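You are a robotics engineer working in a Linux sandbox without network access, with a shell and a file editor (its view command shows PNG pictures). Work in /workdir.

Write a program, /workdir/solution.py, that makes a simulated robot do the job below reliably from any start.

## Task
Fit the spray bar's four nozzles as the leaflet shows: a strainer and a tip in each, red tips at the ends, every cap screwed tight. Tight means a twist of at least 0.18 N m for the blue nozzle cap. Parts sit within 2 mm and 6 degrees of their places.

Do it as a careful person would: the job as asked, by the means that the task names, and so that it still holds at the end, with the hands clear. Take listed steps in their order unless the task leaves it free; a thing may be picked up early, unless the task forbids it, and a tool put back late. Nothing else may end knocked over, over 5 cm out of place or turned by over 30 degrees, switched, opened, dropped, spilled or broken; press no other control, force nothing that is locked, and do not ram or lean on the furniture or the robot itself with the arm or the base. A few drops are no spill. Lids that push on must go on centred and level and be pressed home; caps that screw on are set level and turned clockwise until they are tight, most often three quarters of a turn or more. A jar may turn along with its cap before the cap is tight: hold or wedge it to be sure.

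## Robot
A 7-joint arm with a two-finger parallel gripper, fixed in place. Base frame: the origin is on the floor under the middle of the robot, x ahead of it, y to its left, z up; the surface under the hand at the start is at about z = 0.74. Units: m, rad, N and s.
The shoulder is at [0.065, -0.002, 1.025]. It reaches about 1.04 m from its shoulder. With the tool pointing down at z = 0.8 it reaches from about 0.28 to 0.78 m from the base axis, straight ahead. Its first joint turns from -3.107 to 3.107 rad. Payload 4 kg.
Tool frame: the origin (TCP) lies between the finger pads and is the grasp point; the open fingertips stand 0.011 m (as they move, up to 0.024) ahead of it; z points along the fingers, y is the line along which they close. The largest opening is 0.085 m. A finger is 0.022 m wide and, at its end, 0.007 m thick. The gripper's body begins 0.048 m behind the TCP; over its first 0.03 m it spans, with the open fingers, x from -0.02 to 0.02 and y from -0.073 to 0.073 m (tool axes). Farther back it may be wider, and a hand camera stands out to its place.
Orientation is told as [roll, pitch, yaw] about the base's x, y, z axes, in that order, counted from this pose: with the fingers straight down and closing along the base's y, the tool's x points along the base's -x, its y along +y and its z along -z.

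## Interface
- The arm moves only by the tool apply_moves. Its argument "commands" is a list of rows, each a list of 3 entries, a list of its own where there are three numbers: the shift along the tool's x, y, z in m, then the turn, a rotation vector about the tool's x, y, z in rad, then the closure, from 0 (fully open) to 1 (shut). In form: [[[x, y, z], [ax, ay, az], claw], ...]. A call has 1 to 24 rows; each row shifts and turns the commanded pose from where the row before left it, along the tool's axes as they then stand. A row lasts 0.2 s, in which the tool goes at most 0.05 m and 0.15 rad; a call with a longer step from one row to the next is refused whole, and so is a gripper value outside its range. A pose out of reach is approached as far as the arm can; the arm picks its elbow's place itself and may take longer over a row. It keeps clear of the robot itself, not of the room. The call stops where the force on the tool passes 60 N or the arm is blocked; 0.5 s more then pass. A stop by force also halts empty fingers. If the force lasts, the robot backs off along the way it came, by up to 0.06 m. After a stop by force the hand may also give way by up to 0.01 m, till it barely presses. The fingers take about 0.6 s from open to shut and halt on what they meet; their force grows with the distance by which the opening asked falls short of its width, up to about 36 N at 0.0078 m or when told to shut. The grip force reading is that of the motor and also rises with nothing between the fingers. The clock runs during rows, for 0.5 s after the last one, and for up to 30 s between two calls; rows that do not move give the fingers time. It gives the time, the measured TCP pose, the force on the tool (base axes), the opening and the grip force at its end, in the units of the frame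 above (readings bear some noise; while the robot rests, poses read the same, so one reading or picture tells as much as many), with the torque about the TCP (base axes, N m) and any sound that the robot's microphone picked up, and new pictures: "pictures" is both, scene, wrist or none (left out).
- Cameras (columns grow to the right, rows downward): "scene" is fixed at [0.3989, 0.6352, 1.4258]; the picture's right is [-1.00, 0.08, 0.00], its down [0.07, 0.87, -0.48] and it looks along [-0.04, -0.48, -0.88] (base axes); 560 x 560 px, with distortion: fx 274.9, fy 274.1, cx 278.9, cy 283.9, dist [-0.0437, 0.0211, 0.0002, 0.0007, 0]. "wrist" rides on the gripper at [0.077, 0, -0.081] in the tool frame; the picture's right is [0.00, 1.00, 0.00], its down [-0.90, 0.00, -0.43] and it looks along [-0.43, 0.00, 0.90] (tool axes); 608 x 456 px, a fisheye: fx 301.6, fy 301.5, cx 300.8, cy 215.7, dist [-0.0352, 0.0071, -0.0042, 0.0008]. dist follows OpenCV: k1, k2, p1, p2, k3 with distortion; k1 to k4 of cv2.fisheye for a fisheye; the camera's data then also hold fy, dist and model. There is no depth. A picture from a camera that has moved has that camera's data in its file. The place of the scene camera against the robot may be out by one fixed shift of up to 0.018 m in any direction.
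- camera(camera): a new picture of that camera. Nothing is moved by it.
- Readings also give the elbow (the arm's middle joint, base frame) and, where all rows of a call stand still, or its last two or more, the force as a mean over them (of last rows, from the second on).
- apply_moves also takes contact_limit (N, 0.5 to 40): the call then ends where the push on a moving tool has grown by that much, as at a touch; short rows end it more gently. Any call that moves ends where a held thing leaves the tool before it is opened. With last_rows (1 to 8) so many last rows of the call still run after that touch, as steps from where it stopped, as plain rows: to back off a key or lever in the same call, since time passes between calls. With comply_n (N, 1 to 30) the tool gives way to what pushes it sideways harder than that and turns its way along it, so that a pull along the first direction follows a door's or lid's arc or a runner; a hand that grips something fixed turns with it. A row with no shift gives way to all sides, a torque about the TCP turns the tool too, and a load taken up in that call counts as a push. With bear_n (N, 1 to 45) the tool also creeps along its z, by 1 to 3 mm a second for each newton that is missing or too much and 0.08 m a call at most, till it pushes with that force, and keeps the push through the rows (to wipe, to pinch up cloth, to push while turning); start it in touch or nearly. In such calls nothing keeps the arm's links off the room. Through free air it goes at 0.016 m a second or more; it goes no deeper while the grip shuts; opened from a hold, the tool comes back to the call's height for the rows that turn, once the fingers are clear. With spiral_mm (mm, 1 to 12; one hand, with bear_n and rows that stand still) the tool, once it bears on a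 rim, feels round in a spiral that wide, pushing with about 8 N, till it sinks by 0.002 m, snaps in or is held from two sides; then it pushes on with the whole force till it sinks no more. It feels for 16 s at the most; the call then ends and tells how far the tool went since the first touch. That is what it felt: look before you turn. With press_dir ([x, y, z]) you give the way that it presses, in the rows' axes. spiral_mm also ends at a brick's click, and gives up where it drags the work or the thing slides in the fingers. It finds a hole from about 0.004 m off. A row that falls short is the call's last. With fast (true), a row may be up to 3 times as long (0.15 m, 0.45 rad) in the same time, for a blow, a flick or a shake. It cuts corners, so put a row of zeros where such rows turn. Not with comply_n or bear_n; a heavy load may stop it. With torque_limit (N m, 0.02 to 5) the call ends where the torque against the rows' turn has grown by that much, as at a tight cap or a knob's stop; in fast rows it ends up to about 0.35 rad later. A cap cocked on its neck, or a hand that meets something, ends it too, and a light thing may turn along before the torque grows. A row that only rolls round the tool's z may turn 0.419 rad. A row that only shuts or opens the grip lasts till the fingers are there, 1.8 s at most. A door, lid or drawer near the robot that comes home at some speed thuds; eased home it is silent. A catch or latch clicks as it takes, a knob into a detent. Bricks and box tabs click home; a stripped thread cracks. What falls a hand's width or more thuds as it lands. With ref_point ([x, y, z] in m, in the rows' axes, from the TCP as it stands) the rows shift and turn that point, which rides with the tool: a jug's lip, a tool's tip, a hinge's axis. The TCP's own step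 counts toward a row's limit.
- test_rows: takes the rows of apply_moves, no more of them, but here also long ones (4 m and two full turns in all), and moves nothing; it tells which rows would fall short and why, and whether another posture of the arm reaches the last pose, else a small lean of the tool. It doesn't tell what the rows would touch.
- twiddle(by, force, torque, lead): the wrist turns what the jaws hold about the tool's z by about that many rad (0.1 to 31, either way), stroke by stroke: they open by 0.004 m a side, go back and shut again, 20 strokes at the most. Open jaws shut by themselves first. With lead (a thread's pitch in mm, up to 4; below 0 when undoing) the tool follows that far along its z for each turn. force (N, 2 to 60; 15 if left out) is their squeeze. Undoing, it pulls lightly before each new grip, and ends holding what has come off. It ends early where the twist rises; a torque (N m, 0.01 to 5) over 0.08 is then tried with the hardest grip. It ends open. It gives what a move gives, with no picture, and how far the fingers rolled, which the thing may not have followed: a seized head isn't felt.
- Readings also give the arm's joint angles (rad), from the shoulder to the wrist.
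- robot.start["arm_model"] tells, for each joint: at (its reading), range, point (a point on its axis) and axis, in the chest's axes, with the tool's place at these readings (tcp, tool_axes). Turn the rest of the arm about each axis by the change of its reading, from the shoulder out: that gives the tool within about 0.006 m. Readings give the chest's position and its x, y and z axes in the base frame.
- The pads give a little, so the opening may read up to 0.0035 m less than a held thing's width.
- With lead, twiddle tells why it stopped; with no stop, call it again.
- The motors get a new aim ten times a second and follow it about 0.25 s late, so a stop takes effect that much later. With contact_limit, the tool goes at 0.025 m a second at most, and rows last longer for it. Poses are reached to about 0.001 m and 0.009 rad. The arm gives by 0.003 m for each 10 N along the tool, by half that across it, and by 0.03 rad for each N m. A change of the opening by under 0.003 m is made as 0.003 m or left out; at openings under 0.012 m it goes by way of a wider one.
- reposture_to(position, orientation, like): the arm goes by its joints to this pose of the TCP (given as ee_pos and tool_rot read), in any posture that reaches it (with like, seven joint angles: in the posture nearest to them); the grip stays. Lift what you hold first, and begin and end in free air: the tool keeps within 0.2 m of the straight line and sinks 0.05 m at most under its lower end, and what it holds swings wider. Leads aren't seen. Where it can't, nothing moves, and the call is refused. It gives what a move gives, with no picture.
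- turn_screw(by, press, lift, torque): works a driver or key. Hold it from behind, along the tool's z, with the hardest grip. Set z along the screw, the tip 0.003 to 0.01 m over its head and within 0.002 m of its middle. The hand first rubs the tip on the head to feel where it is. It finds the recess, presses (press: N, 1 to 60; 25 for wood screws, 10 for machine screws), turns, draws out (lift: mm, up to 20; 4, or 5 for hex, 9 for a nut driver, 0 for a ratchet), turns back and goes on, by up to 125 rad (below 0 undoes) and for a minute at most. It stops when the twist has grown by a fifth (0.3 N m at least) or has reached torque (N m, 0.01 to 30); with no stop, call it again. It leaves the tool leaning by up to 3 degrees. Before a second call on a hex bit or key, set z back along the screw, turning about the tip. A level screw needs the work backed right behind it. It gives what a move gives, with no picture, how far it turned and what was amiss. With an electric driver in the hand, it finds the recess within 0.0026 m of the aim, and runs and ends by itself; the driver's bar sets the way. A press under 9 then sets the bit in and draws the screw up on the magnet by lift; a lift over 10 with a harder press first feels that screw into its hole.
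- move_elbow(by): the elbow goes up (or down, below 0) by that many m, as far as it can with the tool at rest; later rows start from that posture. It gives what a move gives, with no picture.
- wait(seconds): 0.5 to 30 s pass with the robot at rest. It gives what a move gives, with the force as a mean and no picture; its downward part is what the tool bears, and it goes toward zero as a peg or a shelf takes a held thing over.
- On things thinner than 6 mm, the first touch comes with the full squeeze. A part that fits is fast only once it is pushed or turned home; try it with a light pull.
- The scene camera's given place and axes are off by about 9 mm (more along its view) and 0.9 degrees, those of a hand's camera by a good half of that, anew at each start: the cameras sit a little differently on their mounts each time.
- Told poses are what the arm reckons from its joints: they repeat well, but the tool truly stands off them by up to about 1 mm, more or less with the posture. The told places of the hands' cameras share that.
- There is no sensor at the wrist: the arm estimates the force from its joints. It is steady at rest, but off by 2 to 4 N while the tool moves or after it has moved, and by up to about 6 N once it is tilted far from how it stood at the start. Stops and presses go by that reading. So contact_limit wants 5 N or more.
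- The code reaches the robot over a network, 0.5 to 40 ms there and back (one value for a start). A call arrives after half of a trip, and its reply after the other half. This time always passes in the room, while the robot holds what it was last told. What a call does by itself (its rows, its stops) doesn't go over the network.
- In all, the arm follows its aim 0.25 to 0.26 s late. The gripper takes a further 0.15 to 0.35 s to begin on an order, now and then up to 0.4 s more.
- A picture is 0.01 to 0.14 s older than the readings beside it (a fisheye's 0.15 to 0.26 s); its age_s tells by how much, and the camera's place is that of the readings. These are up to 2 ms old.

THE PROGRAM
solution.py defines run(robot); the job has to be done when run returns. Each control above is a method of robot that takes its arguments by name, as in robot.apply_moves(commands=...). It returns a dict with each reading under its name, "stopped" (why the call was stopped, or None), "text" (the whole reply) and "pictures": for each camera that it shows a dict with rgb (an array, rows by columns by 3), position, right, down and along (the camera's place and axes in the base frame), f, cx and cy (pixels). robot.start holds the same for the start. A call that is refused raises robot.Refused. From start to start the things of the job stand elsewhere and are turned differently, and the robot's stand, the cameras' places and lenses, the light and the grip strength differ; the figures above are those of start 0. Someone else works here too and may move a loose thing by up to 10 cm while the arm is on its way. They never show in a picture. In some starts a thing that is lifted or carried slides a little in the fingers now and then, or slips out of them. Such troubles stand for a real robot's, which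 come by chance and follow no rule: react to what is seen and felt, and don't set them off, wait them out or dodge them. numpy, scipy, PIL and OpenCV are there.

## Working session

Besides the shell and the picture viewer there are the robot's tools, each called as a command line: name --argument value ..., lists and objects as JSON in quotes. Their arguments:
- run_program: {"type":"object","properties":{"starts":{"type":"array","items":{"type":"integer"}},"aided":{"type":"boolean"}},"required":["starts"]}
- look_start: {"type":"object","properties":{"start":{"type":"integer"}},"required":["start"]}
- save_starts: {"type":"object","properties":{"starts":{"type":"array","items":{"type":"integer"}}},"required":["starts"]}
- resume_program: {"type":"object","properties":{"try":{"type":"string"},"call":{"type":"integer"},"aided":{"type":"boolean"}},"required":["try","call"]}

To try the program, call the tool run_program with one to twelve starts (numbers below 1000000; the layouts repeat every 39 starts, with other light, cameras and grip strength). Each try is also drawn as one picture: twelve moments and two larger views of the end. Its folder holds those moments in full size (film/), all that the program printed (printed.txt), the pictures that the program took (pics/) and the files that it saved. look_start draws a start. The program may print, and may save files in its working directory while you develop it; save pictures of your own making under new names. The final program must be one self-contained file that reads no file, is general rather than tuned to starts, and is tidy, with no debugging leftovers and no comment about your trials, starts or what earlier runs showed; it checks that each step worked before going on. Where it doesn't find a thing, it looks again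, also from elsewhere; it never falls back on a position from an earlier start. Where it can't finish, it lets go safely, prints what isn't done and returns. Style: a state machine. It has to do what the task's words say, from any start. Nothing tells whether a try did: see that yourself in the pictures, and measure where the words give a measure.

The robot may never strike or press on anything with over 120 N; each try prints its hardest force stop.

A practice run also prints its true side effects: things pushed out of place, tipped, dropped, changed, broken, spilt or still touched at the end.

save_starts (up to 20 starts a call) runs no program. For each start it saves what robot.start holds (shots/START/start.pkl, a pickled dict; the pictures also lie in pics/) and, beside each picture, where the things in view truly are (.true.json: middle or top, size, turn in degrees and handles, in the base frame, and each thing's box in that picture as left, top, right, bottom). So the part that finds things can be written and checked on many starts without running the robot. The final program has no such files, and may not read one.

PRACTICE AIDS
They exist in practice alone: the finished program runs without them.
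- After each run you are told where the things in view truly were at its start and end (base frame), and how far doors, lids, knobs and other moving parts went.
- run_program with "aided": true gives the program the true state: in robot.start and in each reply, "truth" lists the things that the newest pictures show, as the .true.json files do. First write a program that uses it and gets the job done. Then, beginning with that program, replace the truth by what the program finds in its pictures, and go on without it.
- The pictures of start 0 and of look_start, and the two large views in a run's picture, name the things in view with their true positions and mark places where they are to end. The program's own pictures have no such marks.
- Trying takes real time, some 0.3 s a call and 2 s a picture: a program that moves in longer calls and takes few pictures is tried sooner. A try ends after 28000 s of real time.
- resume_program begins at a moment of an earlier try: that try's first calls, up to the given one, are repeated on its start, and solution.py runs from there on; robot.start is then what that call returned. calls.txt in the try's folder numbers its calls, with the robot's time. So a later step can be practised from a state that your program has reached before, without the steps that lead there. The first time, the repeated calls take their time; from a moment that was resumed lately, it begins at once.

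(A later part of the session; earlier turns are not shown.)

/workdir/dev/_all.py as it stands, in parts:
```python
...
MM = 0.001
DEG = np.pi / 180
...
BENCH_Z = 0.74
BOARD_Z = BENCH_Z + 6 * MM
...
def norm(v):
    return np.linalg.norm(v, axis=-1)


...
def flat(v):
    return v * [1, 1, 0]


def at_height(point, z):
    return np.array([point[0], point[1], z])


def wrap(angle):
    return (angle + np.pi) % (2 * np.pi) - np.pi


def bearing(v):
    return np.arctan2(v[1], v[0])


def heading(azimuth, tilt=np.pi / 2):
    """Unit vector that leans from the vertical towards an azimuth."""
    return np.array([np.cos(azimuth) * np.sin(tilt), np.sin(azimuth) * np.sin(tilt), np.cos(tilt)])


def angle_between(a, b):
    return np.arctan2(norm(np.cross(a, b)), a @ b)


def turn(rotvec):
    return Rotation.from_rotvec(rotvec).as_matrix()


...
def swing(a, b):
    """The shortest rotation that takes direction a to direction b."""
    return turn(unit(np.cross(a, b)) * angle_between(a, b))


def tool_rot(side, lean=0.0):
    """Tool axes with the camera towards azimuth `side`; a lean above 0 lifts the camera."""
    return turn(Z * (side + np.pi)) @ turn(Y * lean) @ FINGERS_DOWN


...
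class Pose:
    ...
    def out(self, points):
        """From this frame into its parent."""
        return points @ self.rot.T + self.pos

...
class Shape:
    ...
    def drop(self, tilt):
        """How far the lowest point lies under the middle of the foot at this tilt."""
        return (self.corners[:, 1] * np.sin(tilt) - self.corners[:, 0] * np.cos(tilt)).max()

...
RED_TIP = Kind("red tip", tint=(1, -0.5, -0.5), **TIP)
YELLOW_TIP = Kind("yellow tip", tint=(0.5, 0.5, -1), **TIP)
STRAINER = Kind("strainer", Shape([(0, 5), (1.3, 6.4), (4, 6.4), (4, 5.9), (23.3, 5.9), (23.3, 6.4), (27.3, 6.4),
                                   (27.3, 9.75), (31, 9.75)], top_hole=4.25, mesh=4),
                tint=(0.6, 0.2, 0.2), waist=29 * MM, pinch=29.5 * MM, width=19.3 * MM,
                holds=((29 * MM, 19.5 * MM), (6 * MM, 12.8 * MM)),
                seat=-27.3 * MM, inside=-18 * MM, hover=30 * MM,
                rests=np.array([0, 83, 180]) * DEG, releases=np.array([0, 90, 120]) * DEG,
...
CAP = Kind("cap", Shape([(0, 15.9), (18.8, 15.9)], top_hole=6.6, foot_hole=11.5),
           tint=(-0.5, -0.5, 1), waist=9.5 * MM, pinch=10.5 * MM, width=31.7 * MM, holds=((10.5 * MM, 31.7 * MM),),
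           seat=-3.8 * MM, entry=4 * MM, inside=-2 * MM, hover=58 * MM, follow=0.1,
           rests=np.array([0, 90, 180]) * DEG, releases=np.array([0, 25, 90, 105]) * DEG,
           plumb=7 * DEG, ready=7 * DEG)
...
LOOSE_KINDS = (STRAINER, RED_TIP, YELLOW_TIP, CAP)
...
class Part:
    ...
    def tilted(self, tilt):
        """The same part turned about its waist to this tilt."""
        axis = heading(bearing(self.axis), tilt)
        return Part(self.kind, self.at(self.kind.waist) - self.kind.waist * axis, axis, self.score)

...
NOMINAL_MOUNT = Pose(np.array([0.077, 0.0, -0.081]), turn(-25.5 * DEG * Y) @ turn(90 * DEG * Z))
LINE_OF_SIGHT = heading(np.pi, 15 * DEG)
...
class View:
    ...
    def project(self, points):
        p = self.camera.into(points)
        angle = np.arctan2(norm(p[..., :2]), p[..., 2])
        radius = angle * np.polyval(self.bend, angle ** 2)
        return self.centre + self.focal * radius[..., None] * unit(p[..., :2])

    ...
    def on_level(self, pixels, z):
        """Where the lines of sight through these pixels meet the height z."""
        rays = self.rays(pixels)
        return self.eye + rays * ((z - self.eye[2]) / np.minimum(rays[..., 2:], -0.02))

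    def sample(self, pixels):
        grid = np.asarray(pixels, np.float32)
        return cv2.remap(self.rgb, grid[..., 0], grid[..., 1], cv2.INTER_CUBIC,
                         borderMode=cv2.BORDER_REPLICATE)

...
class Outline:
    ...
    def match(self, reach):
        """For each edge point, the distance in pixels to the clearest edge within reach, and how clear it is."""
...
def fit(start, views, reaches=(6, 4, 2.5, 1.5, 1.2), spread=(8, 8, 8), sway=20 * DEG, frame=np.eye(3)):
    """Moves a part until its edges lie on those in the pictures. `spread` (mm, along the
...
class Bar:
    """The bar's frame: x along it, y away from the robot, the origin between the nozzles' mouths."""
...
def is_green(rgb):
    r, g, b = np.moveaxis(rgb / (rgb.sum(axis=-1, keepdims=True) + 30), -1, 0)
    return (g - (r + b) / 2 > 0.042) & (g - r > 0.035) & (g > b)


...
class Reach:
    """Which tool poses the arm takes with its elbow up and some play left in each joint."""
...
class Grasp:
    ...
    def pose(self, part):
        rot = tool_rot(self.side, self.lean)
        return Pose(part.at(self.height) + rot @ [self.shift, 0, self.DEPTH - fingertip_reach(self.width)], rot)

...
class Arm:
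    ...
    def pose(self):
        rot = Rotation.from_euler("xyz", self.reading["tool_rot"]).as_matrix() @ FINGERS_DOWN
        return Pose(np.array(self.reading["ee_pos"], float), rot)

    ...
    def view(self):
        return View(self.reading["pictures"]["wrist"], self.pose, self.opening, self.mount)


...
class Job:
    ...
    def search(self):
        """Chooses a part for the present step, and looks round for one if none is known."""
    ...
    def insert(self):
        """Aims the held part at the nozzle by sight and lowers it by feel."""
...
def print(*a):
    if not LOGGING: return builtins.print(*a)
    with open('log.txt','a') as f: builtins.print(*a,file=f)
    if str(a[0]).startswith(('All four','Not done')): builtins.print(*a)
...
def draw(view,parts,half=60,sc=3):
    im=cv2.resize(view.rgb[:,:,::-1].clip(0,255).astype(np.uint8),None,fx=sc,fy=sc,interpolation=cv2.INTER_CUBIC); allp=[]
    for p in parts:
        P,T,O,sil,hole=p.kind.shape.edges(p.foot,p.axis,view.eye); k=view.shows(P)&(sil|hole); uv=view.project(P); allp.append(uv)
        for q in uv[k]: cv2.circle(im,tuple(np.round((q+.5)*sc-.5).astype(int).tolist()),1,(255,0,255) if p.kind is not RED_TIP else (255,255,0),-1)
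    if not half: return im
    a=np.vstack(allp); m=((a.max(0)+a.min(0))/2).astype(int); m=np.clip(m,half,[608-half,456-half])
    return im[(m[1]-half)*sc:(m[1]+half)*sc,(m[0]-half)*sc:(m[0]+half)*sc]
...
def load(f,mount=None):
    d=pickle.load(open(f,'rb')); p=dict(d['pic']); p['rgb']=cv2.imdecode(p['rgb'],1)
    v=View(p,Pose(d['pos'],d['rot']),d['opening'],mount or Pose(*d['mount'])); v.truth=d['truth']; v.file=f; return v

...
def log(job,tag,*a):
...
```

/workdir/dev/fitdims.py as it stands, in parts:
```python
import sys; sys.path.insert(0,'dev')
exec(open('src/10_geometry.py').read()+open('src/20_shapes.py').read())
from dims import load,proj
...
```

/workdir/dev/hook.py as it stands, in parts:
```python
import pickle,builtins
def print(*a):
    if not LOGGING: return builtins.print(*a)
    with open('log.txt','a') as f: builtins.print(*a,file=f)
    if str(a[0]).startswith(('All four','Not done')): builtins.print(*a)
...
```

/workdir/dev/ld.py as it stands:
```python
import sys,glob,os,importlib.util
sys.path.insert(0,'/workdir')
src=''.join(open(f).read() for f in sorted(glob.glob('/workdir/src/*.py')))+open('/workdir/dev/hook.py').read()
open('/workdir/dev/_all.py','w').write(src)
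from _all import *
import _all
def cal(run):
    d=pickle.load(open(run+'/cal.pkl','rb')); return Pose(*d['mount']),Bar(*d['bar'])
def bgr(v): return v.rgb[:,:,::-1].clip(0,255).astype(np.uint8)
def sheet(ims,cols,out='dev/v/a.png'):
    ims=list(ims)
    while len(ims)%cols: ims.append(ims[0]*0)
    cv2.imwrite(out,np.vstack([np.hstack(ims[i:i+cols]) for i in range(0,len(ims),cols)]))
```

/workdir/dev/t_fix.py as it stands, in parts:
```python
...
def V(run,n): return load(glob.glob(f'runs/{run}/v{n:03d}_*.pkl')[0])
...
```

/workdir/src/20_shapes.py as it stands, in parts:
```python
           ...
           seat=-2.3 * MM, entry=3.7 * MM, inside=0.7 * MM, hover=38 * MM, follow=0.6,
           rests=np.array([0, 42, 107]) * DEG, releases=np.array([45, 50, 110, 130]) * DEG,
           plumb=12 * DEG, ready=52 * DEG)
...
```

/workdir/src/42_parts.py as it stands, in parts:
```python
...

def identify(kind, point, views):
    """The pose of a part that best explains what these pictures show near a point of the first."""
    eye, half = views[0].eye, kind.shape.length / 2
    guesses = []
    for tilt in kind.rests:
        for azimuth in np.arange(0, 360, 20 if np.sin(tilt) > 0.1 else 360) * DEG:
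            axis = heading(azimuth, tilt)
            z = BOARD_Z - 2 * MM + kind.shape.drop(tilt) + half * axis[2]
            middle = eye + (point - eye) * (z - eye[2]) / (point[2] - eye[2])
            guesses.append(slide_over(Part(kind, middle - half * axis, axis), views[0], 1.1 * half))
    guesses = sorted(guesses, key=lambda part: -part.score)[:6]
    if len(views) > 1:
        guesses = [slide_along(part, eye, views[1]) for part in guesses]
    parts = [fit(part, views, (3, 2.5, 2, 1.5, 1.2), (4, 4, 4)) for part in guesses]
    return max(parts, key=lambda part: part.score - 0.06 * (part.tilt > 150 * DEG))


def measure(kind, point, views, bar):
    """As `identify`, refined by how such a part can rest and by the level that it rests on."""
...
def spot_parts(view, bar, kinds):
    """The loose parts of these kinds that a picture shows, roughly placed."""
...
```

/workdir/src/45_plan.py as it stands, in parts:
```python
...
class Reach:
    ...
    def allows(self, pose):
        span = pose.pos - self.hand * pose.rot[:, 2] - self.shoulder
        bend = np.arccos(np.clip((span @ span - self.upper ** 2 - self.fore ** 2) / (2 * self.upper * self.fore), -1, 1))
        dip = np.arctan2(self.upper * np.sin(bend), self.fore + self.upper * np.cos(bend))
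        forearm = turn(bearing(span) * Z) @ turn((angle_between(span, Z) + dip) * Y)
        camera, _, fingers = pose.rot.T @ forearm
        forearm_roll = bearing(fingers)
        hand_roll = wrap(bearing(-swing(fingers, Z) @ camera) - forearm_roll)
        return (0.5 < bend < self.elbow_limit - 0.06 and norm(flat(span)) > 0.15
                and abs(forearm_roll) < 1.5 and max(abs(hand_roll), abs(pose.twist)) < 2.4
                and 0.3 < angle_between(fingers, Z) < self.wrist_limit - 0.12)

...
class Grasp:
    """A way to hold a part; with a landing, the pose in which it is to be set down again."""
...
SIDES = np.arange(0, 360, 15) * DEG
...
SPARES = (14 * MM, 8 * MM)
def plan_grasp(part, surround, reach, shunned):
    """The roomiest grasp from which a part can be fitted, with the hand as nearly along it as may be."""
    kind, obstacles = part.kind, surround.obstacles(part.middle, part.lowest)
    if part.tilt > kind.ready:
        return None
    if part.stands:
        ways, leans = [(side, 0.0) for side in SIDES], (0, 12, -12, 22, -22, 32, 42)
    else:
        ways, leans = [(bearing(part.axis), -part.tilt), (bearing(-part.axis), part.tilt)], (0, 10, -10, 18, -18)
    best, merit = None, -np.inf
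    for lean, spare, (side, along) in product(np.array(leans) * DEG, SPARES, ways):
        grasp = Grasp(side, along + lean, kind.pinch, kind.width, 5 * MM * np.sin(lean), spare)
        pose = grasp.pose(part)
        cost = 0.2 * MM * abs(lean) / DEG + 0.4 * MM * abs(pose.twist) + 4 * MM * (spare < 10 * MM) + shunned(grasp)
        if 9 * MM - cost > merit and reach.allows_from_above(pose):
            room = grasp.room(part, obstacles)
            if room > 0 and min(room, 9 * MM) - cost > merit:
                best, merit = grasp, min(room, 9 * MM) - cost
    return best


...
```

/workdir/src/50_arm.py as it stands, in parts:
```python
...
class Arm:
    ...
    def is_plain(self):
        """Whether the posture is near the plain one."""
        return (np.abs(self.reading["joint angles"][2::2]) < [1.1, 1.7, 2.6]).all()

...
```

View /workdir/dev/v/a.png

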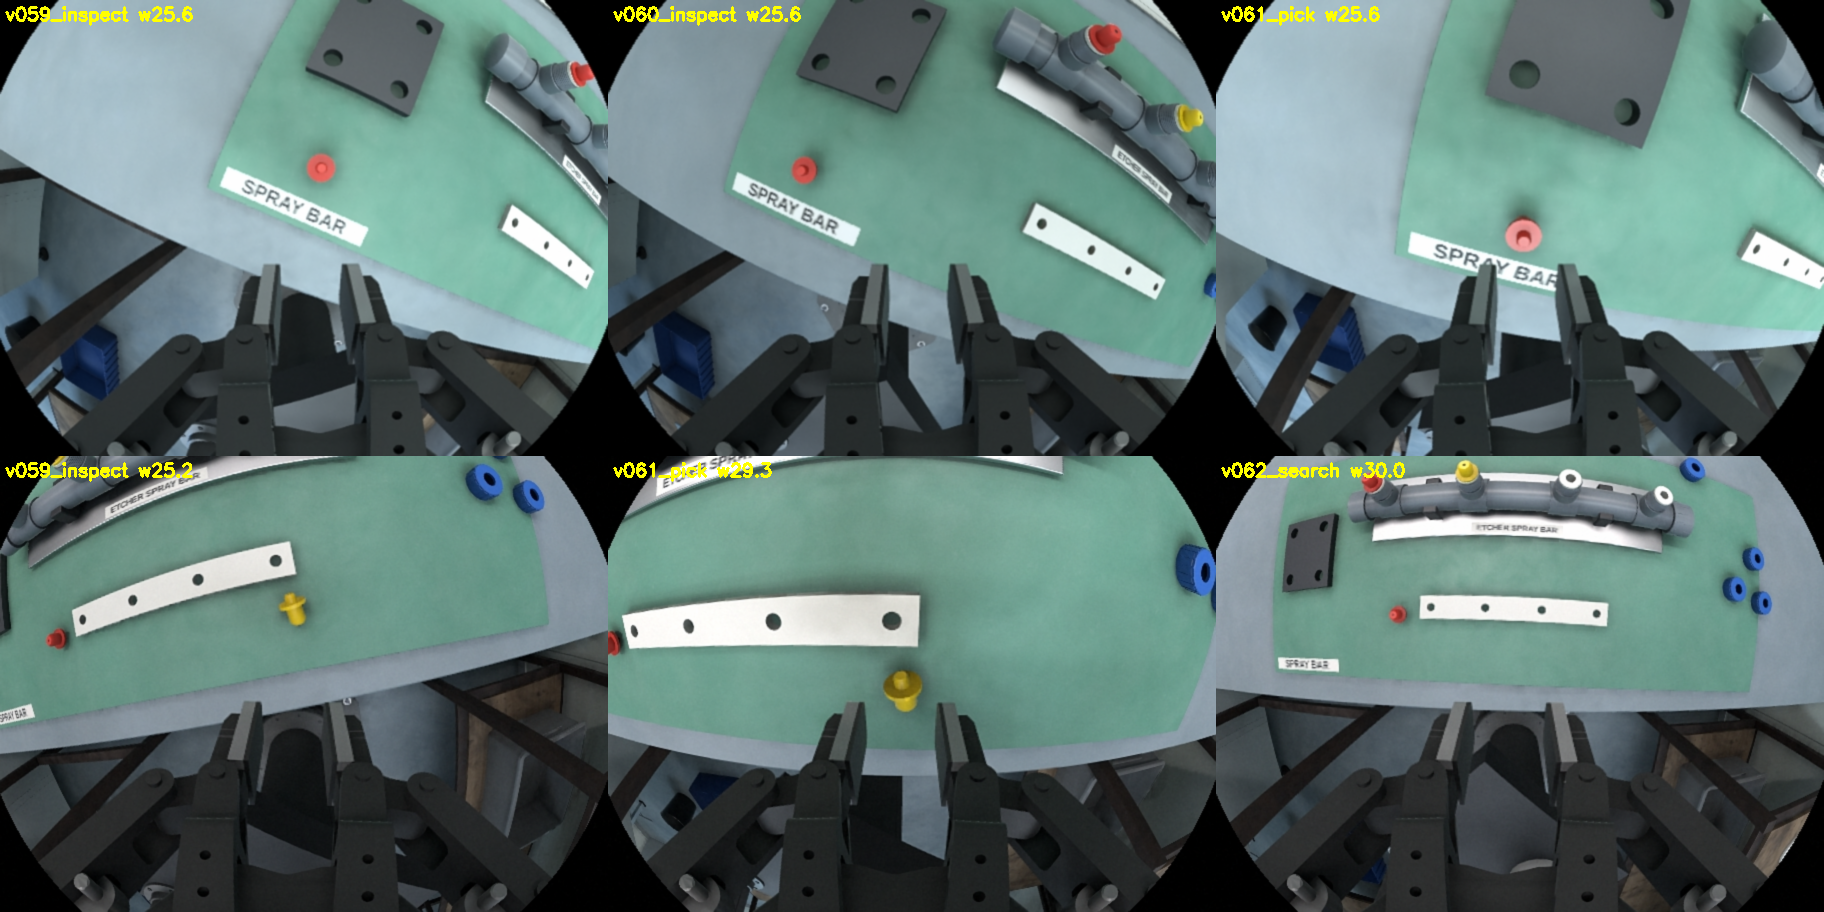

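```bash
cd /workdir && python - <<'E'
import re,glob,numpy as np
for f in sorted(glob.glob('runs/014_start*/log.txt')):
    L=open(f).read().split('\n'); out=[]
    for i,l in enumerate(L):
        if l.startswith('=='): head=l
        if l.startswith('   grasp twist'): lean=re.search(r'lean (\S+)',l).group(1)
        if l.startswith('   lowered') and ' cap' in head:
            v=np.array(re.search(r'\[(.*?)\]',l).group(1).split(),float); out.append('L%s z%.1f%s'%(lean,v[2],'*' if 'spiral' in L[i+1] else ''))
    tight=[re.search(r'\[([^\[]*?)\]$',l).group(1).split()[2] for l in L if l.startswith('   tight')]
    rolled=[re.search(r'rolled: (\S+?)\'',l).group(1) for l in L if l.startswith('   twiddle')]
    print(f.split('/')[1][4:],out,tight,rolled[1::2])
E
grep -h -B5 -A4 "slid in" runs/014_start3[68]/log.txt | cut -c1-190; grep -E "measured|grasp|landed" runs/014_start8/log.txt | sed -n 7,16p | cut -c1-170
```

```text
start0 ['L0 z-3.8', 'L0 z-3.6', 'L22 z-0.2*', 'L0 z-0.6*'] ['-10.89', '-10.69', '-10.72', '-10.2'] ['0.017', '0.017', '0.017', '0.017']
start10 [] [] []
start14 ['L0 z-3.9', 'L0 z-0.5*', 'L22 z-3.7', 'L0 z-0.3*'] ['-9.64', '-9.14', '-7.86', '-12.62'] ['0.017', '0.017', '0.017', '0.017']
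start17 ['L0 z-3.8', 'L0 z-3.9', 'L12 z-0.1*', 'L0 z0.1*'] ['-10.46', '-10.59', '-10.39', '-9.46'] ['0.017', '0.017', '0.017', '0.122']
start24 ['L0 z-0.6*', 'L0 z-0.5*', 'L0 z-4.1', 'L0 z-3.7'] ['-9.85', '-10.68', '-10.46', '-10.56'] ['0.017', '0.017', '0.017', '0.017']
start36 ['L12 z1.6*', 'L0 z-0.4*', 'L0 z-4.0', 'L0 z4.1*'] ['-10.28', '-10.96', '-11.46', '-10.29'] ['0.035', '0.017', '0.995', '0.017']
start38 ['L0 z-3.9', 'L12 z-0.6*', 'L0 z-0.6*', 'L0 z-4.0'] ['-9.65', '-9.23', '-9.18', '-10.86'] ['0.017', '0.017', '0.017', '0.017']
start4 ['L0 z-3.8', 'L0 z-3.2', 'L12 z2.9*', 'L12 z-0.3*'] ['-10.58', '-10.24', '-10.33', '-10.55'] ['0.017', '0.017', '0.017', '0.017']
start6 ['L0 z-4.0', 'L0 z-0.6*', 'L0 z-3.8', 'L0 z-3.6'] ['-10.23', '-11.39', '-10.99', '-10.49'] ['0.017', '0.035', '0.017', '0.017']
start7 [] [] []
start8 ['L0 z-3.4', 'L0 z-3.8', 'L0 z-0.4*', 'L0 z-3.6'] ['-11.18', '-9.76', '-10.62', '-10.18'] ['0.017', '0.017', '0.017', '0.017']
start9 ['L0 z-4.0', 'L0 z-3.5', 'L0 z-0.7*', 'L0 z-0.1*'] ['-10.39', '-10.28', '-9.81', '-10.09'] ['0.017', '0.017', '0.017', '0.035']
== 837s c431 v86 cap1 gauge
   held v87 [-0.4  -0.11  0.01] 0.72 free [-1.55 -0.1   1.81] [-0.39  0.08] 0.83 ('true', array([-0.19, -0.02, -0.31]), 0)
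== 838s c432 v87 cap1 insert
   held v88 [-1.03 -0.12 -0.  ] 0.83 free [-0.93 -0.11 -0.2 ] [-1.03  0.01] 0.85 ('true', array([-0.56, -0.38, -1.51]), 0)
   slide [ 0.23 -0.   -2.07] 0.6809928993575787 0.8484548747190033 0.8412904506708047
The cap has slid in the fingers and is taken anew.
== 845s c436 v88 cap1 set_down
   landed [ 0.   0.6 -4.6] None
== 860s c441 v88 cap1 inspect
   measured cap foot [543.57 351.52 746.21] tilt 0.0 az -0 sc 0.94 [true-est [-0.57 -0.52 -0.61] T0]
--
== 227s c145 v33 strainer3 gauge
   held v34 [-0.08  0.04 -0.  ] 0.78 free [-0.57  0.09  0.67] [ 2.33 -0.98] 0.80 ('true', array([-0.53,  0.36, -0.41]), 1)
== 228s c146 v34 strainer3 insert
   held v35 [ 0.32 -0.26  0.  ] 0.15 free [-0.17  0.2   0.7 ] [-5.61 -3.69] 0.17 []
   slide [ -2.6    0.   -34.92] 1.6778154598784865 0.5592272573355922 0.8171477026894787
The strainer has slid in the fingers and is taken anew.
== 236s c150 v35 strainer3 set_down
   landed [ -0.3   0.2 -23.5] None
== 252s c155 v35 strainer3 inspect
== 260s c159 v36 strainer3 search
   measured strainer foot [123.64 615.63 746.48] tilt 83.0 az 137 sc 0.68 [true-est [-0.36 -1.09 -0.37] T84]
   grasp twist 55 lean 0 h 27.9 shift 0.0 spare 10 room 23.9 w 19.7 ASKEW land strainer foot [313.21 575.19 752.87] tilt 83.0 az 135 sc 0.68
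   landed [ 0.32 -0.62 -0.76] stopped in row 13: the force on the tool changed b
   measured strainer foot [313.37 575.65 752.98] tilt 83.0 az 136 sc 0.72 [true-est [-0.38 -0.41 -0.87] T84]
   grasp twist 72 lean 0 h 27.9 shift 0.0 spare 10 room 11.1 w 19.5 ASKEW land strainer foot [306.27 589.78 752.87] tilt 83.0 az 154 sc 0.72
   landed [0.32 0.39 0.53] stopped in row 14: the force on the tool changed b
   measured strainer foot [307.24 589.75 752.83] tilt 83.0 az 154 sc 0.72 [true-est [-0.45 -0.57 -0.72] T84]
   grasp twist 90 lean -35 h 29.0 shift -3.5 spare 14 room 13.5 w 19.5  land strainer foot [303.45 586.57 746.52] tilt 0.0 az 72 sc 0.72
   landed [ 0.07  0.26 -0.13] stopped in row 14: the force on the tool changed b
   measured strainer foot [303.67 587.23 746.48] tilt 0.0 az -0 sc 0.89 [true-est [ 0.33 -0.23 -0.98] T0]
```

```bash
cd /workdir && cat > dev/t_map.py <<'E'
import sys,time; sys.path.insert(0,'dev')
from ld import *
reach=Reach(pickle.load(open('shots/24/start.pkl','rb')))
class Open:
    board_z=BOARD_Z
    def obstacles(s,c,f): return np.empty((0,3))
    def spots_for(s,*a): return s.bare_spots
    bare_spots=[np.array([.5,0,BOARD_Z])]
for kind,tilt in ((RED_TIP,42),(RED_TIP,107),(STRAINER,83),(CAP,90),(CAP,14),(RED_TIP,180),(STRAINER,180),(CAP,180),(CAP,0),(RED_TIP,0),(STRAINER,0)):
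    print(kind.name,tilt,end=': ')
    for r in (.29,.33,.38,.44,.5,.56,.62,.68,.74,.8,.86):
        s=''
        for az in (range(0,181,30) if tilt%180 else [0]):
            ax=heading(az*DEG,tilt*DEG); p=Part(kind,np.array([r,0,BOARD_Z+kind.shape.drop(tilt*DEG)])-flat(ax)*kind.shape.length/2,ax)
            for c,plan in (('G',plan_grasp),('r',plan_righting),('.',plan_moving)):
                if plan(p,Open(),reach,lambda g:0): s+=c; break
            else: s+='X'
        print('%d:%s'%(round(r*100),s),end=' ')
    print()
E
time python dev/t_map.py
```

```text
Traceback (most recent call last):
  File "/workdir/dev/t_map.py", line 10, in <module>
    print(kind.name,tilt,end=': ')
    ~~~~~^^^^^^^^^^^^^^^^^^^^^^^^^
TypeError: print() got an unexpected keyword argument 'end'

real	0m0.297s
user	0m0.426s
sys	0m0.028s
```

```bash
cd /workdir && grep -B12 -A2 "rolled: 0.995" runs/014_start36/log.txt | cut -c1-260; grep -B3 -A1 "rolled: 0.122" runs/014_start17/log.txt | cut -c1-260; sed -i 's/^def print(\*a):/def print(*a,**k):/; s/return builtins.print(\*a)/return builtins.print(*a,**k)/' dev/hook.py; time python dev/t_map.py
```

```text
== 1059s c493 v98 cap2 gauge
   held v99 [ 0.06 -0.09  0.01] 0.73 free [-1.01 -0.11  1.69] [-0.17  0.29] 0.81 ('true', array([-0.02, -0.32,  0.71]), 0)
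== 1059s c494 v99 cap2 insert
   held v100 [ 0.05 -0.06  0.01] 0.79 free [-0.91 -0.14  1.53] [-0.06  0.57] 0.84 ('true', array([-0.38,  0.39, -0.49]), 0)
   slide [ 0.27 -0.   -0.28] 0.2531690132382332 0.8345831067789978 0.8067481542592085
   target yellow tip foot [413.81 477.9  824.42] tilt 0.0 az 150 sc 0.89 [true-est [-0.81 -0.9  -0.92] T0] [ 0.11  0.01 20.7 ]
   aimed [-0.13  0.65  7.89]
   lowered [-0.53 -0.05 -4.01] stopped in row 8: the force on the tool changed by as much as was asked; the commanded pose now lies on the row's line, as far along as the tool got [0.4, -0.3, -1.3]
== 1076s c506 v100 cap2 check
   seated cap foot [413.71 478.32 822.91] tilt 0.0 az 81 sc 0.80 [true-est [-0.71 -0.32 -0.31] T0] [-0.34  0.26 -3.81] bare 0.31659965923589883
== 1078s c508 v101 cap2 tighten
   twiddle ['clock: 1175.1', 'ee_pos: [0.4137, 0.478, 0.847]', 'mean force: [0.76, -0.42, -1.39]', 'fingers rolled: 2.496', 'strokes: 3', 'stopped: the twist at the wrist rose to the torque asked for']
   twiddle ['clock: 1183.0', 'ee_pos: [0.414, 0.4782, 0.847]', 'mean force: [-0.49, 0.43, -1.68]', 'fingers rolled: 0.995', 'strokes: 1']
   tight cap foot [414.   478.09 815.26] tilt 0.0 az -162 sc 0.67 [true-est [-1.   -0.09  1.34] T0] [ -0.05   0.03 -11.46]
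== 1186s c516 v102 cap2 next_step
   seated cap foot [628.09 270.49 822.34] tilt 0.0 az 102 sc 0.77 [true-est [-0.09  0.51  0.26] T0] [-0.15 -0.17 -3.81] bare 0.3544877853958116
== 1249s c534 v106 cap3 tighten
   twiddle ['clock: 1355.4', 'ee_pos: [0.6277, 0.2708, 0.8457]', 'mean force: [-0.49, 0.4, -0.06]', 'fingers rolled: 3.334', 'strokes: 4', 'stopped: the twist at the wrist rose to the torque asked for']
   twiddle ['clock: 1368.3', 'ee_pos: [0.628, 0.2709, 0.8459]', 'mean force: [-0.37, 0.56, 0.49]', 'fingers rolled: 0.122', 'strokes: 2', 'stopped: the twist at the wrist rose to the torque asked for']
   tight cap foot [628.21 270.77 816.69] tilt 0.0 az 130 sc 0.76 [true-est [-0.21  0.23 -0.09] T0] [-0.03  0.11 -9.46]
red tip 42: 29:GGGG... 33:GGGG... 38:GGGGG.. 44:GGGGG.. 50:GGGGG.. 56:GGGGG.. 62:.GGGGG. 68:...GGG. 74:....GGG 80:....GGG 86:....GGG 
red tip 107: 29:....... 33:....... 38:....... 44:....... 50:....... 56:....... 62:...r... 68:...rr.. 74:....r.. 80:....r.. 86:XXXXXrX 
strainer 83: 29:....... 33:....... 38:....... 44:....... 50:....... 56:....... 62:...r... 68:...rr.. 74:....r.. 80:....r.. 86:...XXr. 
cap 90: 29:....... 33:....... 38:....... 44:....... 50:...rr.. 56:...rr.. 62:...rrr. 68:...rrr. 74:....rrr 80:....rrr 86:.....rr 
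cap 14: 29:rrrrrrr 33:rrrrrrr 38:rrrrrrr 44:rrrrrrr 50:rrrrrrr 56:rrrrrrr 62:rrrrrrr 68:rrrrrrr 74:rrrrrrr 80:rrr.rrr 86:.....rr 
red tip 180: 29:r 33:r 38:r 44:r 50:r 56:r 62:r 68:r 74:r 80:r 86:r 
strainer 180: 29:r 33:r 38:r 44:r 50:r 56:r 62:r 68:r 74:r 80:r 86:r 
cap 180: 29:. 33:. 38:. 44:. 50:. 56:r 62:r 68:r 74:r 80:r 86:r 
cap 0: 29:G 33:G 38:G 44:G 50:G 56:G 62:G 68:G 74:G 80:G 86:G 
red tip 0: 29:G 33:G 38:G 44:G 50:G 56:G 62:G 68:G 74:G 80:G 86:. 
strainer 0: 29:G 33:G 38:G 44:G 50:G 56:G 62:G 68:G 74:G 80:G 86:G 
real	0m51.000s
user	0m51.115s
sys	0m0.032s
```

```bash
cd /workdir && cat > dev/t_q.py <<'E'
import sys,time; sys.path.insert(0,'dev')
from ld import *
self=Reach(pickle.load(open('shots/24/start.pkl','rb')))
def q(pose):
    span = pose.pos - self.hand * pose.rot[:, 2] - self.shoulder
    bend = np.arccos(np.clip((span @ span - self.upper ** 2 - self.fore ** 2) / (2 * self.upper * self.fore), -1, 1))
    dip = np.arctan2(self.upper * np.sin(bend), self.fore + self.upper * np.cos(bend))
    forearm = turn(bearing(span) * Z) @ turn((angle_between(span, Z) + dip) * Y)
    camera, _, fingers = pose.rot.T @ forearm
    fr=bearing(fingers); hr=wrap(bearing(-swing(fingers, Z) @ camera) - fr)
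    return '%.1f %4.1f %.1f %4.1f'%(bend,fr,angle_between(fingers,Z),hr)
for lean in (60,45,-40):
  for r in (.4,.5,.6,.7):
    print(lean,r,' | '.join('t%d: '%t+q(Pose(np.array([r,0,.765]),tool_rot(t*DEG,lean*DEG)))+' /'+q(Pose(np.array([r,0,.92]),tool_rot(t*DEG,lean*DEG)))[3:8] for t in (0,45,70,90,110,135)))
E
python dev/t_q.py; grep -h "land [rys]" runs/01[13]_start*/printed.txt | cut -c1-130 | head -30
```

```text
60 0.4 t0: 2.9 -2.9 2.9 -2.9 / -3.1 | t45: 2.5  1.7 1.1  2.6 /  1.4 | t70: 2.1  1.2 1.0  3.1 /  1.0 | t90: 1.9  0.8 1.2 -3.0 /  0.8 | t110: 1.6  0.6 1.4 -2.9 /  0.6 | t135: 1.4  0.4 1.6 -2.9 /  0.4
60 0.5 t0: 2.7 -3.1 1.9 -3.1 / -3.1 | t45: 2.3  1.8 1.1  2.9 /  1.6 | t70: 1.9  1.2 1.1 -2.9 /  1.1 | t90: 1.6  0.9 1.3 -2.8 /  0.8 | t110: 1.3  0.7 1.5 -2.7 /  0.7 | t135: 0.9  0.4 1.9 -2.7 /  0.5
60 0.6 t0: 2.4 -3.1 1.4 -3.1 / -3.1 | t45: 2.0  1.8 1.0 -3.0 /  1.6 | t70: 1.6  1.2 1.2 -2.7 /  1.1 | t90: 1.2  0.9 1.4 -2.5 /  0.9 | t110: 0.7  0.7 1.8 -2.4 /  0.8 | t135: 0.0  0.6 2.3 -2.4 /  0.8
60 0.7 t0: 2.1 -3.1 1.0  3.1 / -3.1 | t45: 1.7  1.7 0.9 -2.7 /  1.5 | t70: 1.2  1.2 1.2 -2.4 /  1.1 | t90: 0.6  0.9 1.6 -2.2 /  0.9 | t110: 0.0  0.9 2.1 -2.1 /  1.0 | t135: 0.0  0.7 2.3 -2.3 /  0.8
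45 0.4 t0: 2.9 -3.1 1.9 -3.1 / -3.1 | t45: 2.5  1.9 0.9  2.8 /  1.3 | t70: 2.2  1.2 0.8 -3.1 /  0.9 | t90: 2.0  0.8 0.9 -2.9 /  0.7 | t110: 1.8  0.6 1.1 -2.8 /  0.5 | t135: 1.6  0.4 1.3 -2.9 /  0.3
45 0.5 t0: 2.6 -3.1 1.2 -3.1 / -3.1 | t45: 2.3  1.9 0.8 -3.1 /  1.3 | t70: 2.0  1.2 0.9 -2.8 /  0.9 | t90: 1.7  0.8 1.1 -2.6 /  0.7 | t110: 1.4  0.6 1.3 -2.6 /  0.6 | t135: 1.2  0.4 1.5 -2.8 /  0.4
45 0.6 t0: 2.3 -3.1 0.8  3.1 / -3.1 | t45: 2.0  1.7 0.7 -2.7 /  1.2 | t70: 1.6  1.1 0.9 -2.5 /  0.9 | t90: 1.3  0.8 1.2 -2.4 /  0.7 | t110: 1.0  0.6 1.5 -2.5 /  0.6 | t135: 0.5  0.4 1.9 -2.6 /  0.5
45 0.7 t0: 1.9 -3.1 0.5  3.1 / -3.1 | t45: 1.6  1.5 0.7 -2.4 /  1.1 | t70: 1.2  1.0 1.0 -2.2 /  0.9 | t90: 0.8  0.7 1.4 -2.2 /  0.7 | t110: 0.0  0.7 2.0 -2.1 /  0.7 | t135: 0.0  0.5 2.2 -2.4 /  0.6
-40 0.4 t0: 1.5  0.0 1.3  0.0 /  0.0 | t45: 1.6 -0.3 1.2 -0.3 / -0.3 | t70: 1.8 -0.6 1.0 -0.3 / -0.5 | t90: 2.0 -0.8 0.9 -0.3 / -0.6 | t110: 2.2 -1.2 0.7 -0.1 / -0.8 | t135: 2.5 -1.9 0.7  0.3 / -1.2
-40 0.5 t0: 1.0  0.0 1.6  0.0 /  0.0 | t45: 1.2 -0.3 1.4 -0.4 / -0.3 | t70: 1.5 -0.5 1.2 -0.5 / -0.5 | t90: 1.7 -0.8 1.0 -0.5 / -0.7 | t110: 2.0 -1.1 0.8 -0.5 / -0.8 | t135: 2.2 -1.8 0.7 -0.1 / -1.2
-40 0.6 t0: 0.0  0.0 2.2  0.0 /  0.0 | t45: 0.6 -0.4 1.8 -0.5 / -0.4 | t70: 1.0 -0.5 1.4 -0.7 / -0.5 | t90: 1.3 -0.7 1.2 -0.8 / -0.7 | t110: 1.6 -1.0 0.9 -0.8 / -0.8 | t135: 1.9 -1.6 0.6 -0.6 / -1.1
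-40 0.7 t0: 0.0  0.0 2.2  0.0 /  0.0 | t45: 0.0 -0.4 2.1 -0.7 / -0.5 | t70: 0.0 -0.6 1.9 -1.1 / -0.7 | t90: 0.8 -0.7 1.4 -1.0 / -0.7 | t110: 1.2 -0.9 1.0 -1.0 / -0.8 | t135: 1.6 -1.3 0.6 -1.0 / -0.9
   grasp twist 60 lean 0 h 29.0 shift 0.0 spare 14 room 17.2 land strainer foot [196.87 500.84 752.97] tilt 83.0 az 160 sc 0.71
   grasp twist -89 lean 50 h 29.0 shift 3.5 spare 14 room 25.0 land strainer foot [302.28 436.45 746.62] tilt 0.0 az -154 sc 0.72
   grasp twist -27 lean -10 h 7.2 shift 3.5 spare 14 room 3.3 land yellow tip foot [271.38 430.68 759.18] tilt 110.0 az -33 sc 0.9
   grasp twist -98 lean 50 h 7.2 shift 3.5 spare 14 room 13.4 land yellow tip foot [535.62 178.67 749.28] tilt 45.0 az -72 sc 0.89
   grasp twist 7 lean 10 h 7.2 shift 0.0 spare 14 room 8.5 land yellow tip foot [546.42 153.69 758.4 ] tilt 107.0 az 107 sc 0.85
   grasp twist 89 lean -10 h 7.2 shift 6.5 spare 14 room 25.0 land yellow tip foot [536.1  167.25 749.28] tilt 45.0 az 108 sc 0.88
   grasp twist 13 lean 5 h 7.2 shift 6.5 spare 14 room 3.5 land red tip foot [541.52 160.18 750.24] tilt 50.0 az 107 sc 0.86
   grasp twist 5 lean 0 h 7.2 shift 0.0 spare 14 room 14.3 land yellow tip foot [276.28 506.66 759.06] tilt 107.0 az -30 sc 0.83
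   grasp twist 91 lean 50 h 7.2 shift 3.5 spare 14 room 19.5 land yellow tip foot [289.25 505.77 749.94] tilt 45.0 az -31 sc 0.86
   grasp twist 33 lean 45 h 7.2 shift 3.5 spare 14 room 8.2 land yellow tip foot [498.53 259.13 750.9 ] tilt 50.0 az -63 sc 0.84
   grasp twist 67 lean 0 h 29.0 shift 0.0 spare 14 room 17.9 land strainer foot [552.63 245.99 752.67] tilt 83.0 az -67 sc 0.66
   grasp twist 91 lean 50 h 29.0 shift 3.5 spare 14 room 8.6 land strainer foot [638.21  81.87 746.32] tilt 0.0 az -137 sc 0.72
   grasp twist 66 lean 50 h 7.2 shift 3.5 spare 8 room 3.9 land yellow tip foot [490.62 147.52 748.81] tilt 45.0 az -74 sc 0.87
   grasp twist -9 lean 0 h 7.2 shift 0.0 spare 14 room 7.0 land red tip foot [511.37 180.95 757.94] tilt 107.0 az -72 sc 0.89
   grasp twist -90 lean -10 h 7.2 shift 6.5 spare 14 room 20.3 land red tip foot [504.06 162.94 748.81] tilt 45.0 az 89 sc 0.87
   grasp twist -24 lean 50 h 29.0 shift 3.5 spare 14 room 15.2 land strainer foot [479.05 162.08 746.82] tilt 0.0 az -6 sc 0.78
   grasp twist -23 lean 50 h 29.0 shift 3.5 spare 14 room 14.8 land strainer foot [478.89 162.22 746.82] tilt 0.0 az -155 sc 0.79
   grasp twist -24 lean 50 h 29.0 shift 3.5 spare 14 room 15.2 land strainer foot [479.06 162.11 746.82] tilt 0.0 az -156 sc 0.79
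   grasp twist -24 lean 50 h 29.0 shift 3.5 spare 14 room 15.8 land strainer foot [479.11 162.02 746.82] tilt 0.0 az -152 sc 0.78
   grasp twist -24 lean 50 h 29.0 shift 3.5 spare 14 room 15.5 land strainer foot [478.97 162.15 746.82] tilt 0.0 az -143 sc 0.76
   grasp twist -23 lean 50 h 29.0 shift 3.5 spare 14 room 14.8 land strainer foot [478.98 162.04 746.82] tilt 0.0 az -3 sc 0.80
   grasp twist -24 lean 50 h 29.0 shift 3.5 spare 14 room 15.3 land strainer foot [478.93 162.17 746.82] tilt 0.0 az -4 sc 0.77
   grasp twist -24 lean 50 h 29.0 shift 3.5 spare 14 room 15.3 land strainer foot [478.92 162.09 746.82] tilt 0.0 az -132 sc 0.80
   grasp twist -23 lean 50 h 29.0 shift 3.5 spare 14 room 15.0 land strainer foot [478.89 162.27 746.82] tilt 0.0 az -161 sc 0.80
   grasp twist -24 lean 50 h 29.0 shift 3.5 spare 14 room 15.5 land strainer foot [479.12 162.01 746.82] tilt 0.0 az -169 sc 0.81
   grasp twist -24 lean 50 h 29.0 shift 3.5 spare 14 room 15.1 land strainer foot [478.78 162.24 746.82] tilt 0.0 az -135 sc 0.81
   grasp twist -24 lean 50 h 29.0 shift 3.5 spare 14 room 15.5 land strainer foot [479.04 162.23 746.82] tilt 0.0 az -159 sc 0.80
   grasp twist -102 lean 50 h 29.0 shift 3.5 spare 8 room 3.6 land strainer foot [195.18 429.54 746.37] tilt 0.0 az 72 sc 0.71
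   grasp twist -101 lean 50 h 29.0 shift 3.5 spare 14 room 13.0 land strainer foot [285.83 534.97 746.37] tilt 0.0 az 84 sc 0.65
   grasp twist -4 lean 0 h 7.2 shift 0.0 spare 14 room 13.1 land red tip foot [453.25 192.62 758.15] tilt 107.0 az -68 sc 0.86
```

```bash
cd /workdir && python - <<'E'
def sub(f,a,b):
    s=open(f).read(); assert s.count(a)==1,(f,a,s.count(a)); open(f,'w').write(s.replace(a,b))
P='src/45_plan.py'
sub(P,'''        hand_roll = wrap(bearing(-swing(fingers, Z) @ camera) - forearm_roll)
''','''        hand_roll = bearing(-swing(fingers, Z) @ camera) - forearm_roll
''')
sub(P,"and abs(forearm_roll) < 1.5 and max(abs(hand_roll), abs(pose.twist)) < 2.4","and abs(forearm_roll) < 1.5 and abs(hand_roll) < 3.0 and abs(pose.twist) < 2.4")
sub('src/50_arm.py','''(np.abs(self.reading["joint angles"][2::2]) < [1.1, 1.7, 2.6]).all()''','''(np.abs(self.reading["joint angles"][2:5:2]) < [1.3, 2.0]).all()''')
sub(P,'''    if part.stands:
        ways, leans = [(side, 0.0) for side in SIDES], (0, 12, -12, 22, -22, 32, 42)
    else:
        ways, leans = [(bearing(part.axis), -part.tilt), (bearing(-part.axis), part.tilt)], (0, 10, -10, 18, -18)
    best, merit = None, -np.inf
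    for lean, spare, (side, along) in product(np.array(leans) * DEG, SPARES, ways):
        grasp = Grasp(side, along + lean, kind.pinch, kind.width, 5 * MM * np.sin(lean), spare)
''','''    if part.stands:
        ways = [(side, 0.0) for side in SIDES]
    else:
        ways = [(bearing(part.axis), -part.tilt), (bearing(-part.axis), part.tilt)]
    best, merit = None, -np.inf
    for lean, spare, (side, along) in product(np.array([0, 12, -12, 22, -22, 32, 42]) * DEG, SPARES, ways):
        grasp = Grasp(side, along + lean, kind.pinch, kind.width, 8 * MM * np.sin(lean), spare)
''')
sub('src/20_shapes.py',"rests=np.array([0, 42, 107]) * DEG","rests=np.array([0, 42, 107, 180]) * DEG")
E
time python dev/t_map.py
```

```text
red tip 42: 29:GGGG... 33:GGGG... 38:GGGGG.. 44:GGGGG.. 50:GGGGG.. 56:GGGGG.. 62:GGGGGG. 68:GGGGGGG 74:...GGGG 80:....GGG 86:.....GG 
red tip 107: 29:rrr.... 33:rrr.r.. 38:rrrrr.. 44:rrrrr.. 50:rrrrr.. 56:rrrrr.. 62:rrrrr.. 68:rrrrr.. 74:rrrrr.. 80:....r.. 86:.....r. 
strainer 83: 29:rrrr... 33:rrrr... 38:rrrrr.. 44:rrrrr.. 50:rrrrr.. 56:rrrrr.. 62:rrrrr.. 68:...rr.. 74:....r.. 80:....r.. 86:.....r. 
cap 90: 29:rrrr... 33:rrrr... 38:rrrrr.. 44:rrrrr.. 50:rrrrr.. 56:rrrrr.. 62:rrrrrr. 68:rrrrrr. 74:...rrrr 80:....rrr 86:.....rr 
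cap 14: 29:rrrrrrr 33:rrrrrrr 38:rrrrrrr 44:rrrrrrr 50:rrrrrrr 56:rrrrrrr 62:rrrrrrr 68:rrrrrrr 74:rrrrrrr 80:rrr.rrr 86:rr...rr 
red tip 180: 29:r 33:r 38:r 44:r 50:r 56:r 62:r 68:r 74:r 80:r 86:r 
strainer 180: 29:r 33:r 38:r 44:r 50:r 56:r 62:r 68:r 74:r 80:r 86:r 
cap 180: 29:r 33:r 38:r 44:r 50:r 56:r 62:r 68:r 74:r 80:r 86:r 
cap 0: 29:G 33:G 38:G 44:G 50:G 56:G 62:G 68:G 74:G 80:G 86:G 
red tip 0: 29:G 33:G 38:G 44:G 50:G 56:G 62:G 68:G 74:G 80:G 86:G 
strainer 0: 29:G 33:G 38:G 44:G 50:G 56:G 62:G 68:G 74:G 80:G 86:G 
real	0m22.519s
user	0m22.612s
sys	0m0.056s
```

```bash
cd /workdir && python - <<'E'
def sub(f,a,b):
    s=open(f).read(); assert s.count(a)==1,(f,a,s.count(a)); open(f,'w').write(s.replace(a,b))
F='src/42_parts.py'
sub(F,'''def identify(kind, point, views):
    """The pose of a part that best explains what these pictures show near a point of the first."""
    eye, half = views[0].eye, kind.shape.length / 2
    guesses = []
''','''def floor_under(point, view):
    """The height of the board if its green shows round a point, else that of the bench."""
    ring = at_height(point, BOARD_Z) + 22 * MM * np.array([heading(side) for side in np.arange(0, 360, 10) * DEG])
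    return BOARD_Z if is_green(view.sample(view.project(ring)[None])).mean() > 0.25 else BENCH_Z


def identify(kind, point, views):
    """The pose of a part that best explains what these pictures show near a point of the first.
    Poses that are upside down, or do not rest on the floor, need better evidence."""
    def merit(part):
        aloft = np.clip(abs(part.lowest - floor) / MM - 1.5, 0, 6)
        return part.score - 0.06 * (part.tilt > 150 * DEG) - 0.03 * aloft

    eye, half, floor = views[0].eye, kind.shape.length / 2, floor_under(point, views[0])
    guesses = []
''')
sub(F,"z = BOARD_Z - 2 * MM + kind.shape.drop(tilt)","z = floor + kind.shape.drop(tilt)")
sub(F,'''    parts = [fit(part, views, (3, 2.5, 2, 1.5, 1.2), (4, 4, 4)) for part in guesses]
    return max(parts, key=lambda part: part.score - 0.06 * (part.tilt > 150 * DEG))
''','''    parts = [fit(part, views, (3, 2.5, 2, 1.5, 1.2), (4, 4, 4)) for part in guesses]
    identify.last = sorted(((merit(p), p) for p in parts), key=lambda x: -x[0])  #DEV
    return max(parts, key=merit)
''')
E
cat > dev/t_meas.py <<'E'
import sys,time,re; sys.path.insert(0,'dev')
from t_fix import *
from multiprocessing import Pool
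K={k.name:k for k in LOOSE_KINDS}
def logof(run):
    f=f'runs/{run}/log.txt'; return open(f if os.path.exists(f) else f'runs/{run}/printed.txt').read().split('\n')
def one(run):
    L=logof(run); out=[]
    m=re.match(r'   bar \[(.*?)\] (\S+)',[l for l in L if l.startswith('   bar')][0]); bar=Bar(np.array(m.group(1).split(),float)*MM,float(m.group(2))*DEG)
    for l in L:
        if l.startswith('=='): n=int(re.search(r' v(\d+) ',l).group(1))
        m=re.match(r'   measured (.*?) foot \[(.*?)\] tilt (\S+) az (\S+) sc (\S+) \[true-est \[(.*?)\] T(\d+)',l)
        if m:
            k=K[m.group(1)]; old=Part(k,np.array(m.group(2).split(),float)*MM,heading(float(m.group(4))*DEG,float(m.group(3))*DEG)); true=old.middle+np.array(m.group(6).split(),float)*MM; T=int(m.group(7))
            views=[V(run,n+1),V(run,n+2)]
            near=[p for p in spot_parts(views[0],bar,[k]) if norm(flat(p.middle-true))<.04]
            if not near: out.append((run,n,k.name,T,None,0,0)); continue
            p=measure(k,min(near,key=lambda p:norm(p.middle-true)).middle,views,bar)
            right=[a for a,q in identify.last if abs(q.tilt/DEG-T)<22]; wrong=[a for a,q in identify.last if abs(q.tilt/DEG-T)>=22]
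            out.append((run,n,k.name,T,round(p.tilt/DEG),round(norm(p.middle-true)*1e3,1),round(max(right+[0])-max(wrong+[0]),2)))
    return out
if __name__=='__main__':
    runs=[r.split('/')[1] for r in sorted(glob.glob('runs/'+sys.argv[1]))]
    R=[x for o in Pool(8).map(one,runs) for x in o]; print(len(R))
    for x in R:
        if x[4] is None or abs(x[4]-x[3])>8 or x[5]>2.5 or x[6]<.08 or x[3]>150: print(*x)
E
nproc; time OMP_NUM_THREADS=1 python dev/t_meas.py '01[34]_start*'
```

```text
2
339
013_start13 37 red tip 0 0 2.6 0.2
013_start31 76 cap 0 0 2.6 0.35
013_start38 36 red tip 0 0 0.8 0.06
013_start4 44 red tip 0 0 0.4 0.04
014_start0 54 yellow tip 0 0 0.5 0.07
014_start10 46 yellow tip 0 0 2.1 0.05
014_start10 52 yellow tip 0 0 1.6 0.04
014_start10 58 red tip 180 180 1.8 0.14
014_start10 61 red tip 180 180 2.1 0.12
014_start10 64 red tip 180 180 1.9 0.12
014_start10 67 red tip 180 180 1.9 0.13
014_start10 70 red tip 180 180 1.8 0.13
014_start10 73 red tip 180 180 1.9 0.12
014_start14 42 yellow tip 0 0 0.9 0.07
014_start14 54 red tip 0 0 1.3 0.07
014_start24 42 yellow tip 0 0 0.7 0.06
014_start36 36 red tip 0 0 1.3 0.07
014_start6 43 yellow tip 0 0 0.7 0.07
014_start6 49 yellow tip 0 0 1.2 0.07
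014_start9 50 strainer 180 180 1.0 0.72
014_start9 69 yellow tip 0 0 0.4 0.07
014_start9 84 red tip 0 0 0.3 0.07
real	2m15.033s
user	4m20.678s
sys	0m2.264s
```

```bash
cd /workdir && cat > dev/t_flip.py <<'E'
import sys; sys.path.insert(0,'dev')
from t_meas import *
ims=[]
for run,n,k in (('013_start4',44,RED_TIP),('014_start10',52,YELLOW_TIP),('014_start10',58,RED_TIP),('014_start24',42,YELLOW_TIP)):
    L=logof(run); m=re.match(r'   bar \[(.*?)\] (\S+)',[l for l in L if l.startswith('   bar')][0]); bar=Bar(np.array(m.group(1).split(),float)*MM,float(m.group(2))*DEG)
    views=[V(run,n+1),V(run,n+2)]; c=views[0].on_level(views[0].project(views[0].tool.out(NOMINAL_MOUNT.pos+.225*LINE_OF_SIGHT)),.755)
    p=min(spot_parts(views[0],bar,[k]),key=lambda p:norm(p.middle-c)); measure(k,p.middle,views,bar)
    print(run,n,[(round(a,2),round(q.score,2),round(q.tilt/DEG),round(q.lowest*1e3,1)) for a,q in identify.last])
    q=identify.last[0][1]; hv=V(run,n+3)
    a=fit(q.tilted(0 if q.tilt<1 else np.pi),[hv],(4,3,2,1.2,1.2),(5,5,.05),1e-4); b=fit(q.tilted(np.pi if q.tilt<1 else 0),[hv],(4,3,2,1.2,1.2),(5,5,.05),1e-4); print('   hover',a.score,b.score)
    ims+=[draw(v,[q],30,6) for v in views+[hv]]
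sheet(ims,6)
E
python dev/t_flip.py
```

```text
013_start4 44 [(np.float64(0.95), np.float64(0.95), 2, np.float64(745.6)), (np.float64(0.91), np.float64(0.91), 22, np.float64(745.5)), (np.float64(0.9), np.float64(0.9), 22, np.float64(745.0)), (np.float64(0.84), np.float64(0.84), 26, np.float64(744.8)), (np.float64(0.7), np.float64(0.74), 18, np.float64(743.3)), (np.float64(0.69), np.float64(0.93), 178, np.float64(737.7))]
   hover 0.9283573734268049 0.6929741947842031
014_start10 52 [(np.float64(0.93), np.float64(0.93), 3, np.float64(746.8)), (np.float64(0.9), np.float64(0.9), 17, np.float64(746.3)), (np.float64(0.89), np.float64(0.89), 24, np.float64(746.3)), (np.float64(0.72), np.float64(0.93), 179, np.float64(739.5)), (np.float64(0.69), np.float64(0.72), 18, np.float64(743.6)), (np.float64(0.66), np.float64(0.68), 20, np.float64(743.7))]
   hover 0.8875705852717688 0.6837810059411865
014_start10 58 [(np.float64(0.91), np.float64(0.97), 178, np.float64(747.1)), (np.float64(0.77), np.float64(0.95), 5, np.float64(755.2)), (np.float64(0.57), np.float64(0.75), 20, np.float64(753.4)), (np.float64(0.57), np.float64(0.74), 20, np.float64(753.4)), (np.float64(0.52), np.float64(0.7), 21, np.float64(753.6)), (np.float64(0.52), np.float64(0.68), 18, np.float64(753.0))]
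   hover 0.8922684788399149 0.6506292963438286
014_start24 42 [(np.float64(0.91), np.float64(0.91), 1, np.float64(747.5)), (np.float64(0.85), np.float64(0.85), 22, np.float64(746.1)), (np.float64(0.84), np.float64(0.84), 22, np.float64(746.3)), (np.float64(0.83), np.float64(0.83), 21, np.float64(747.6)), (np.float64(0.81), np.float64(0.81), 24, np.float64(747.8)), (np.float64(0.71), np.float64(0.91), 178, np.float64(740.1))]
   hover 0.8797679446936892 0.6473141698482029
```

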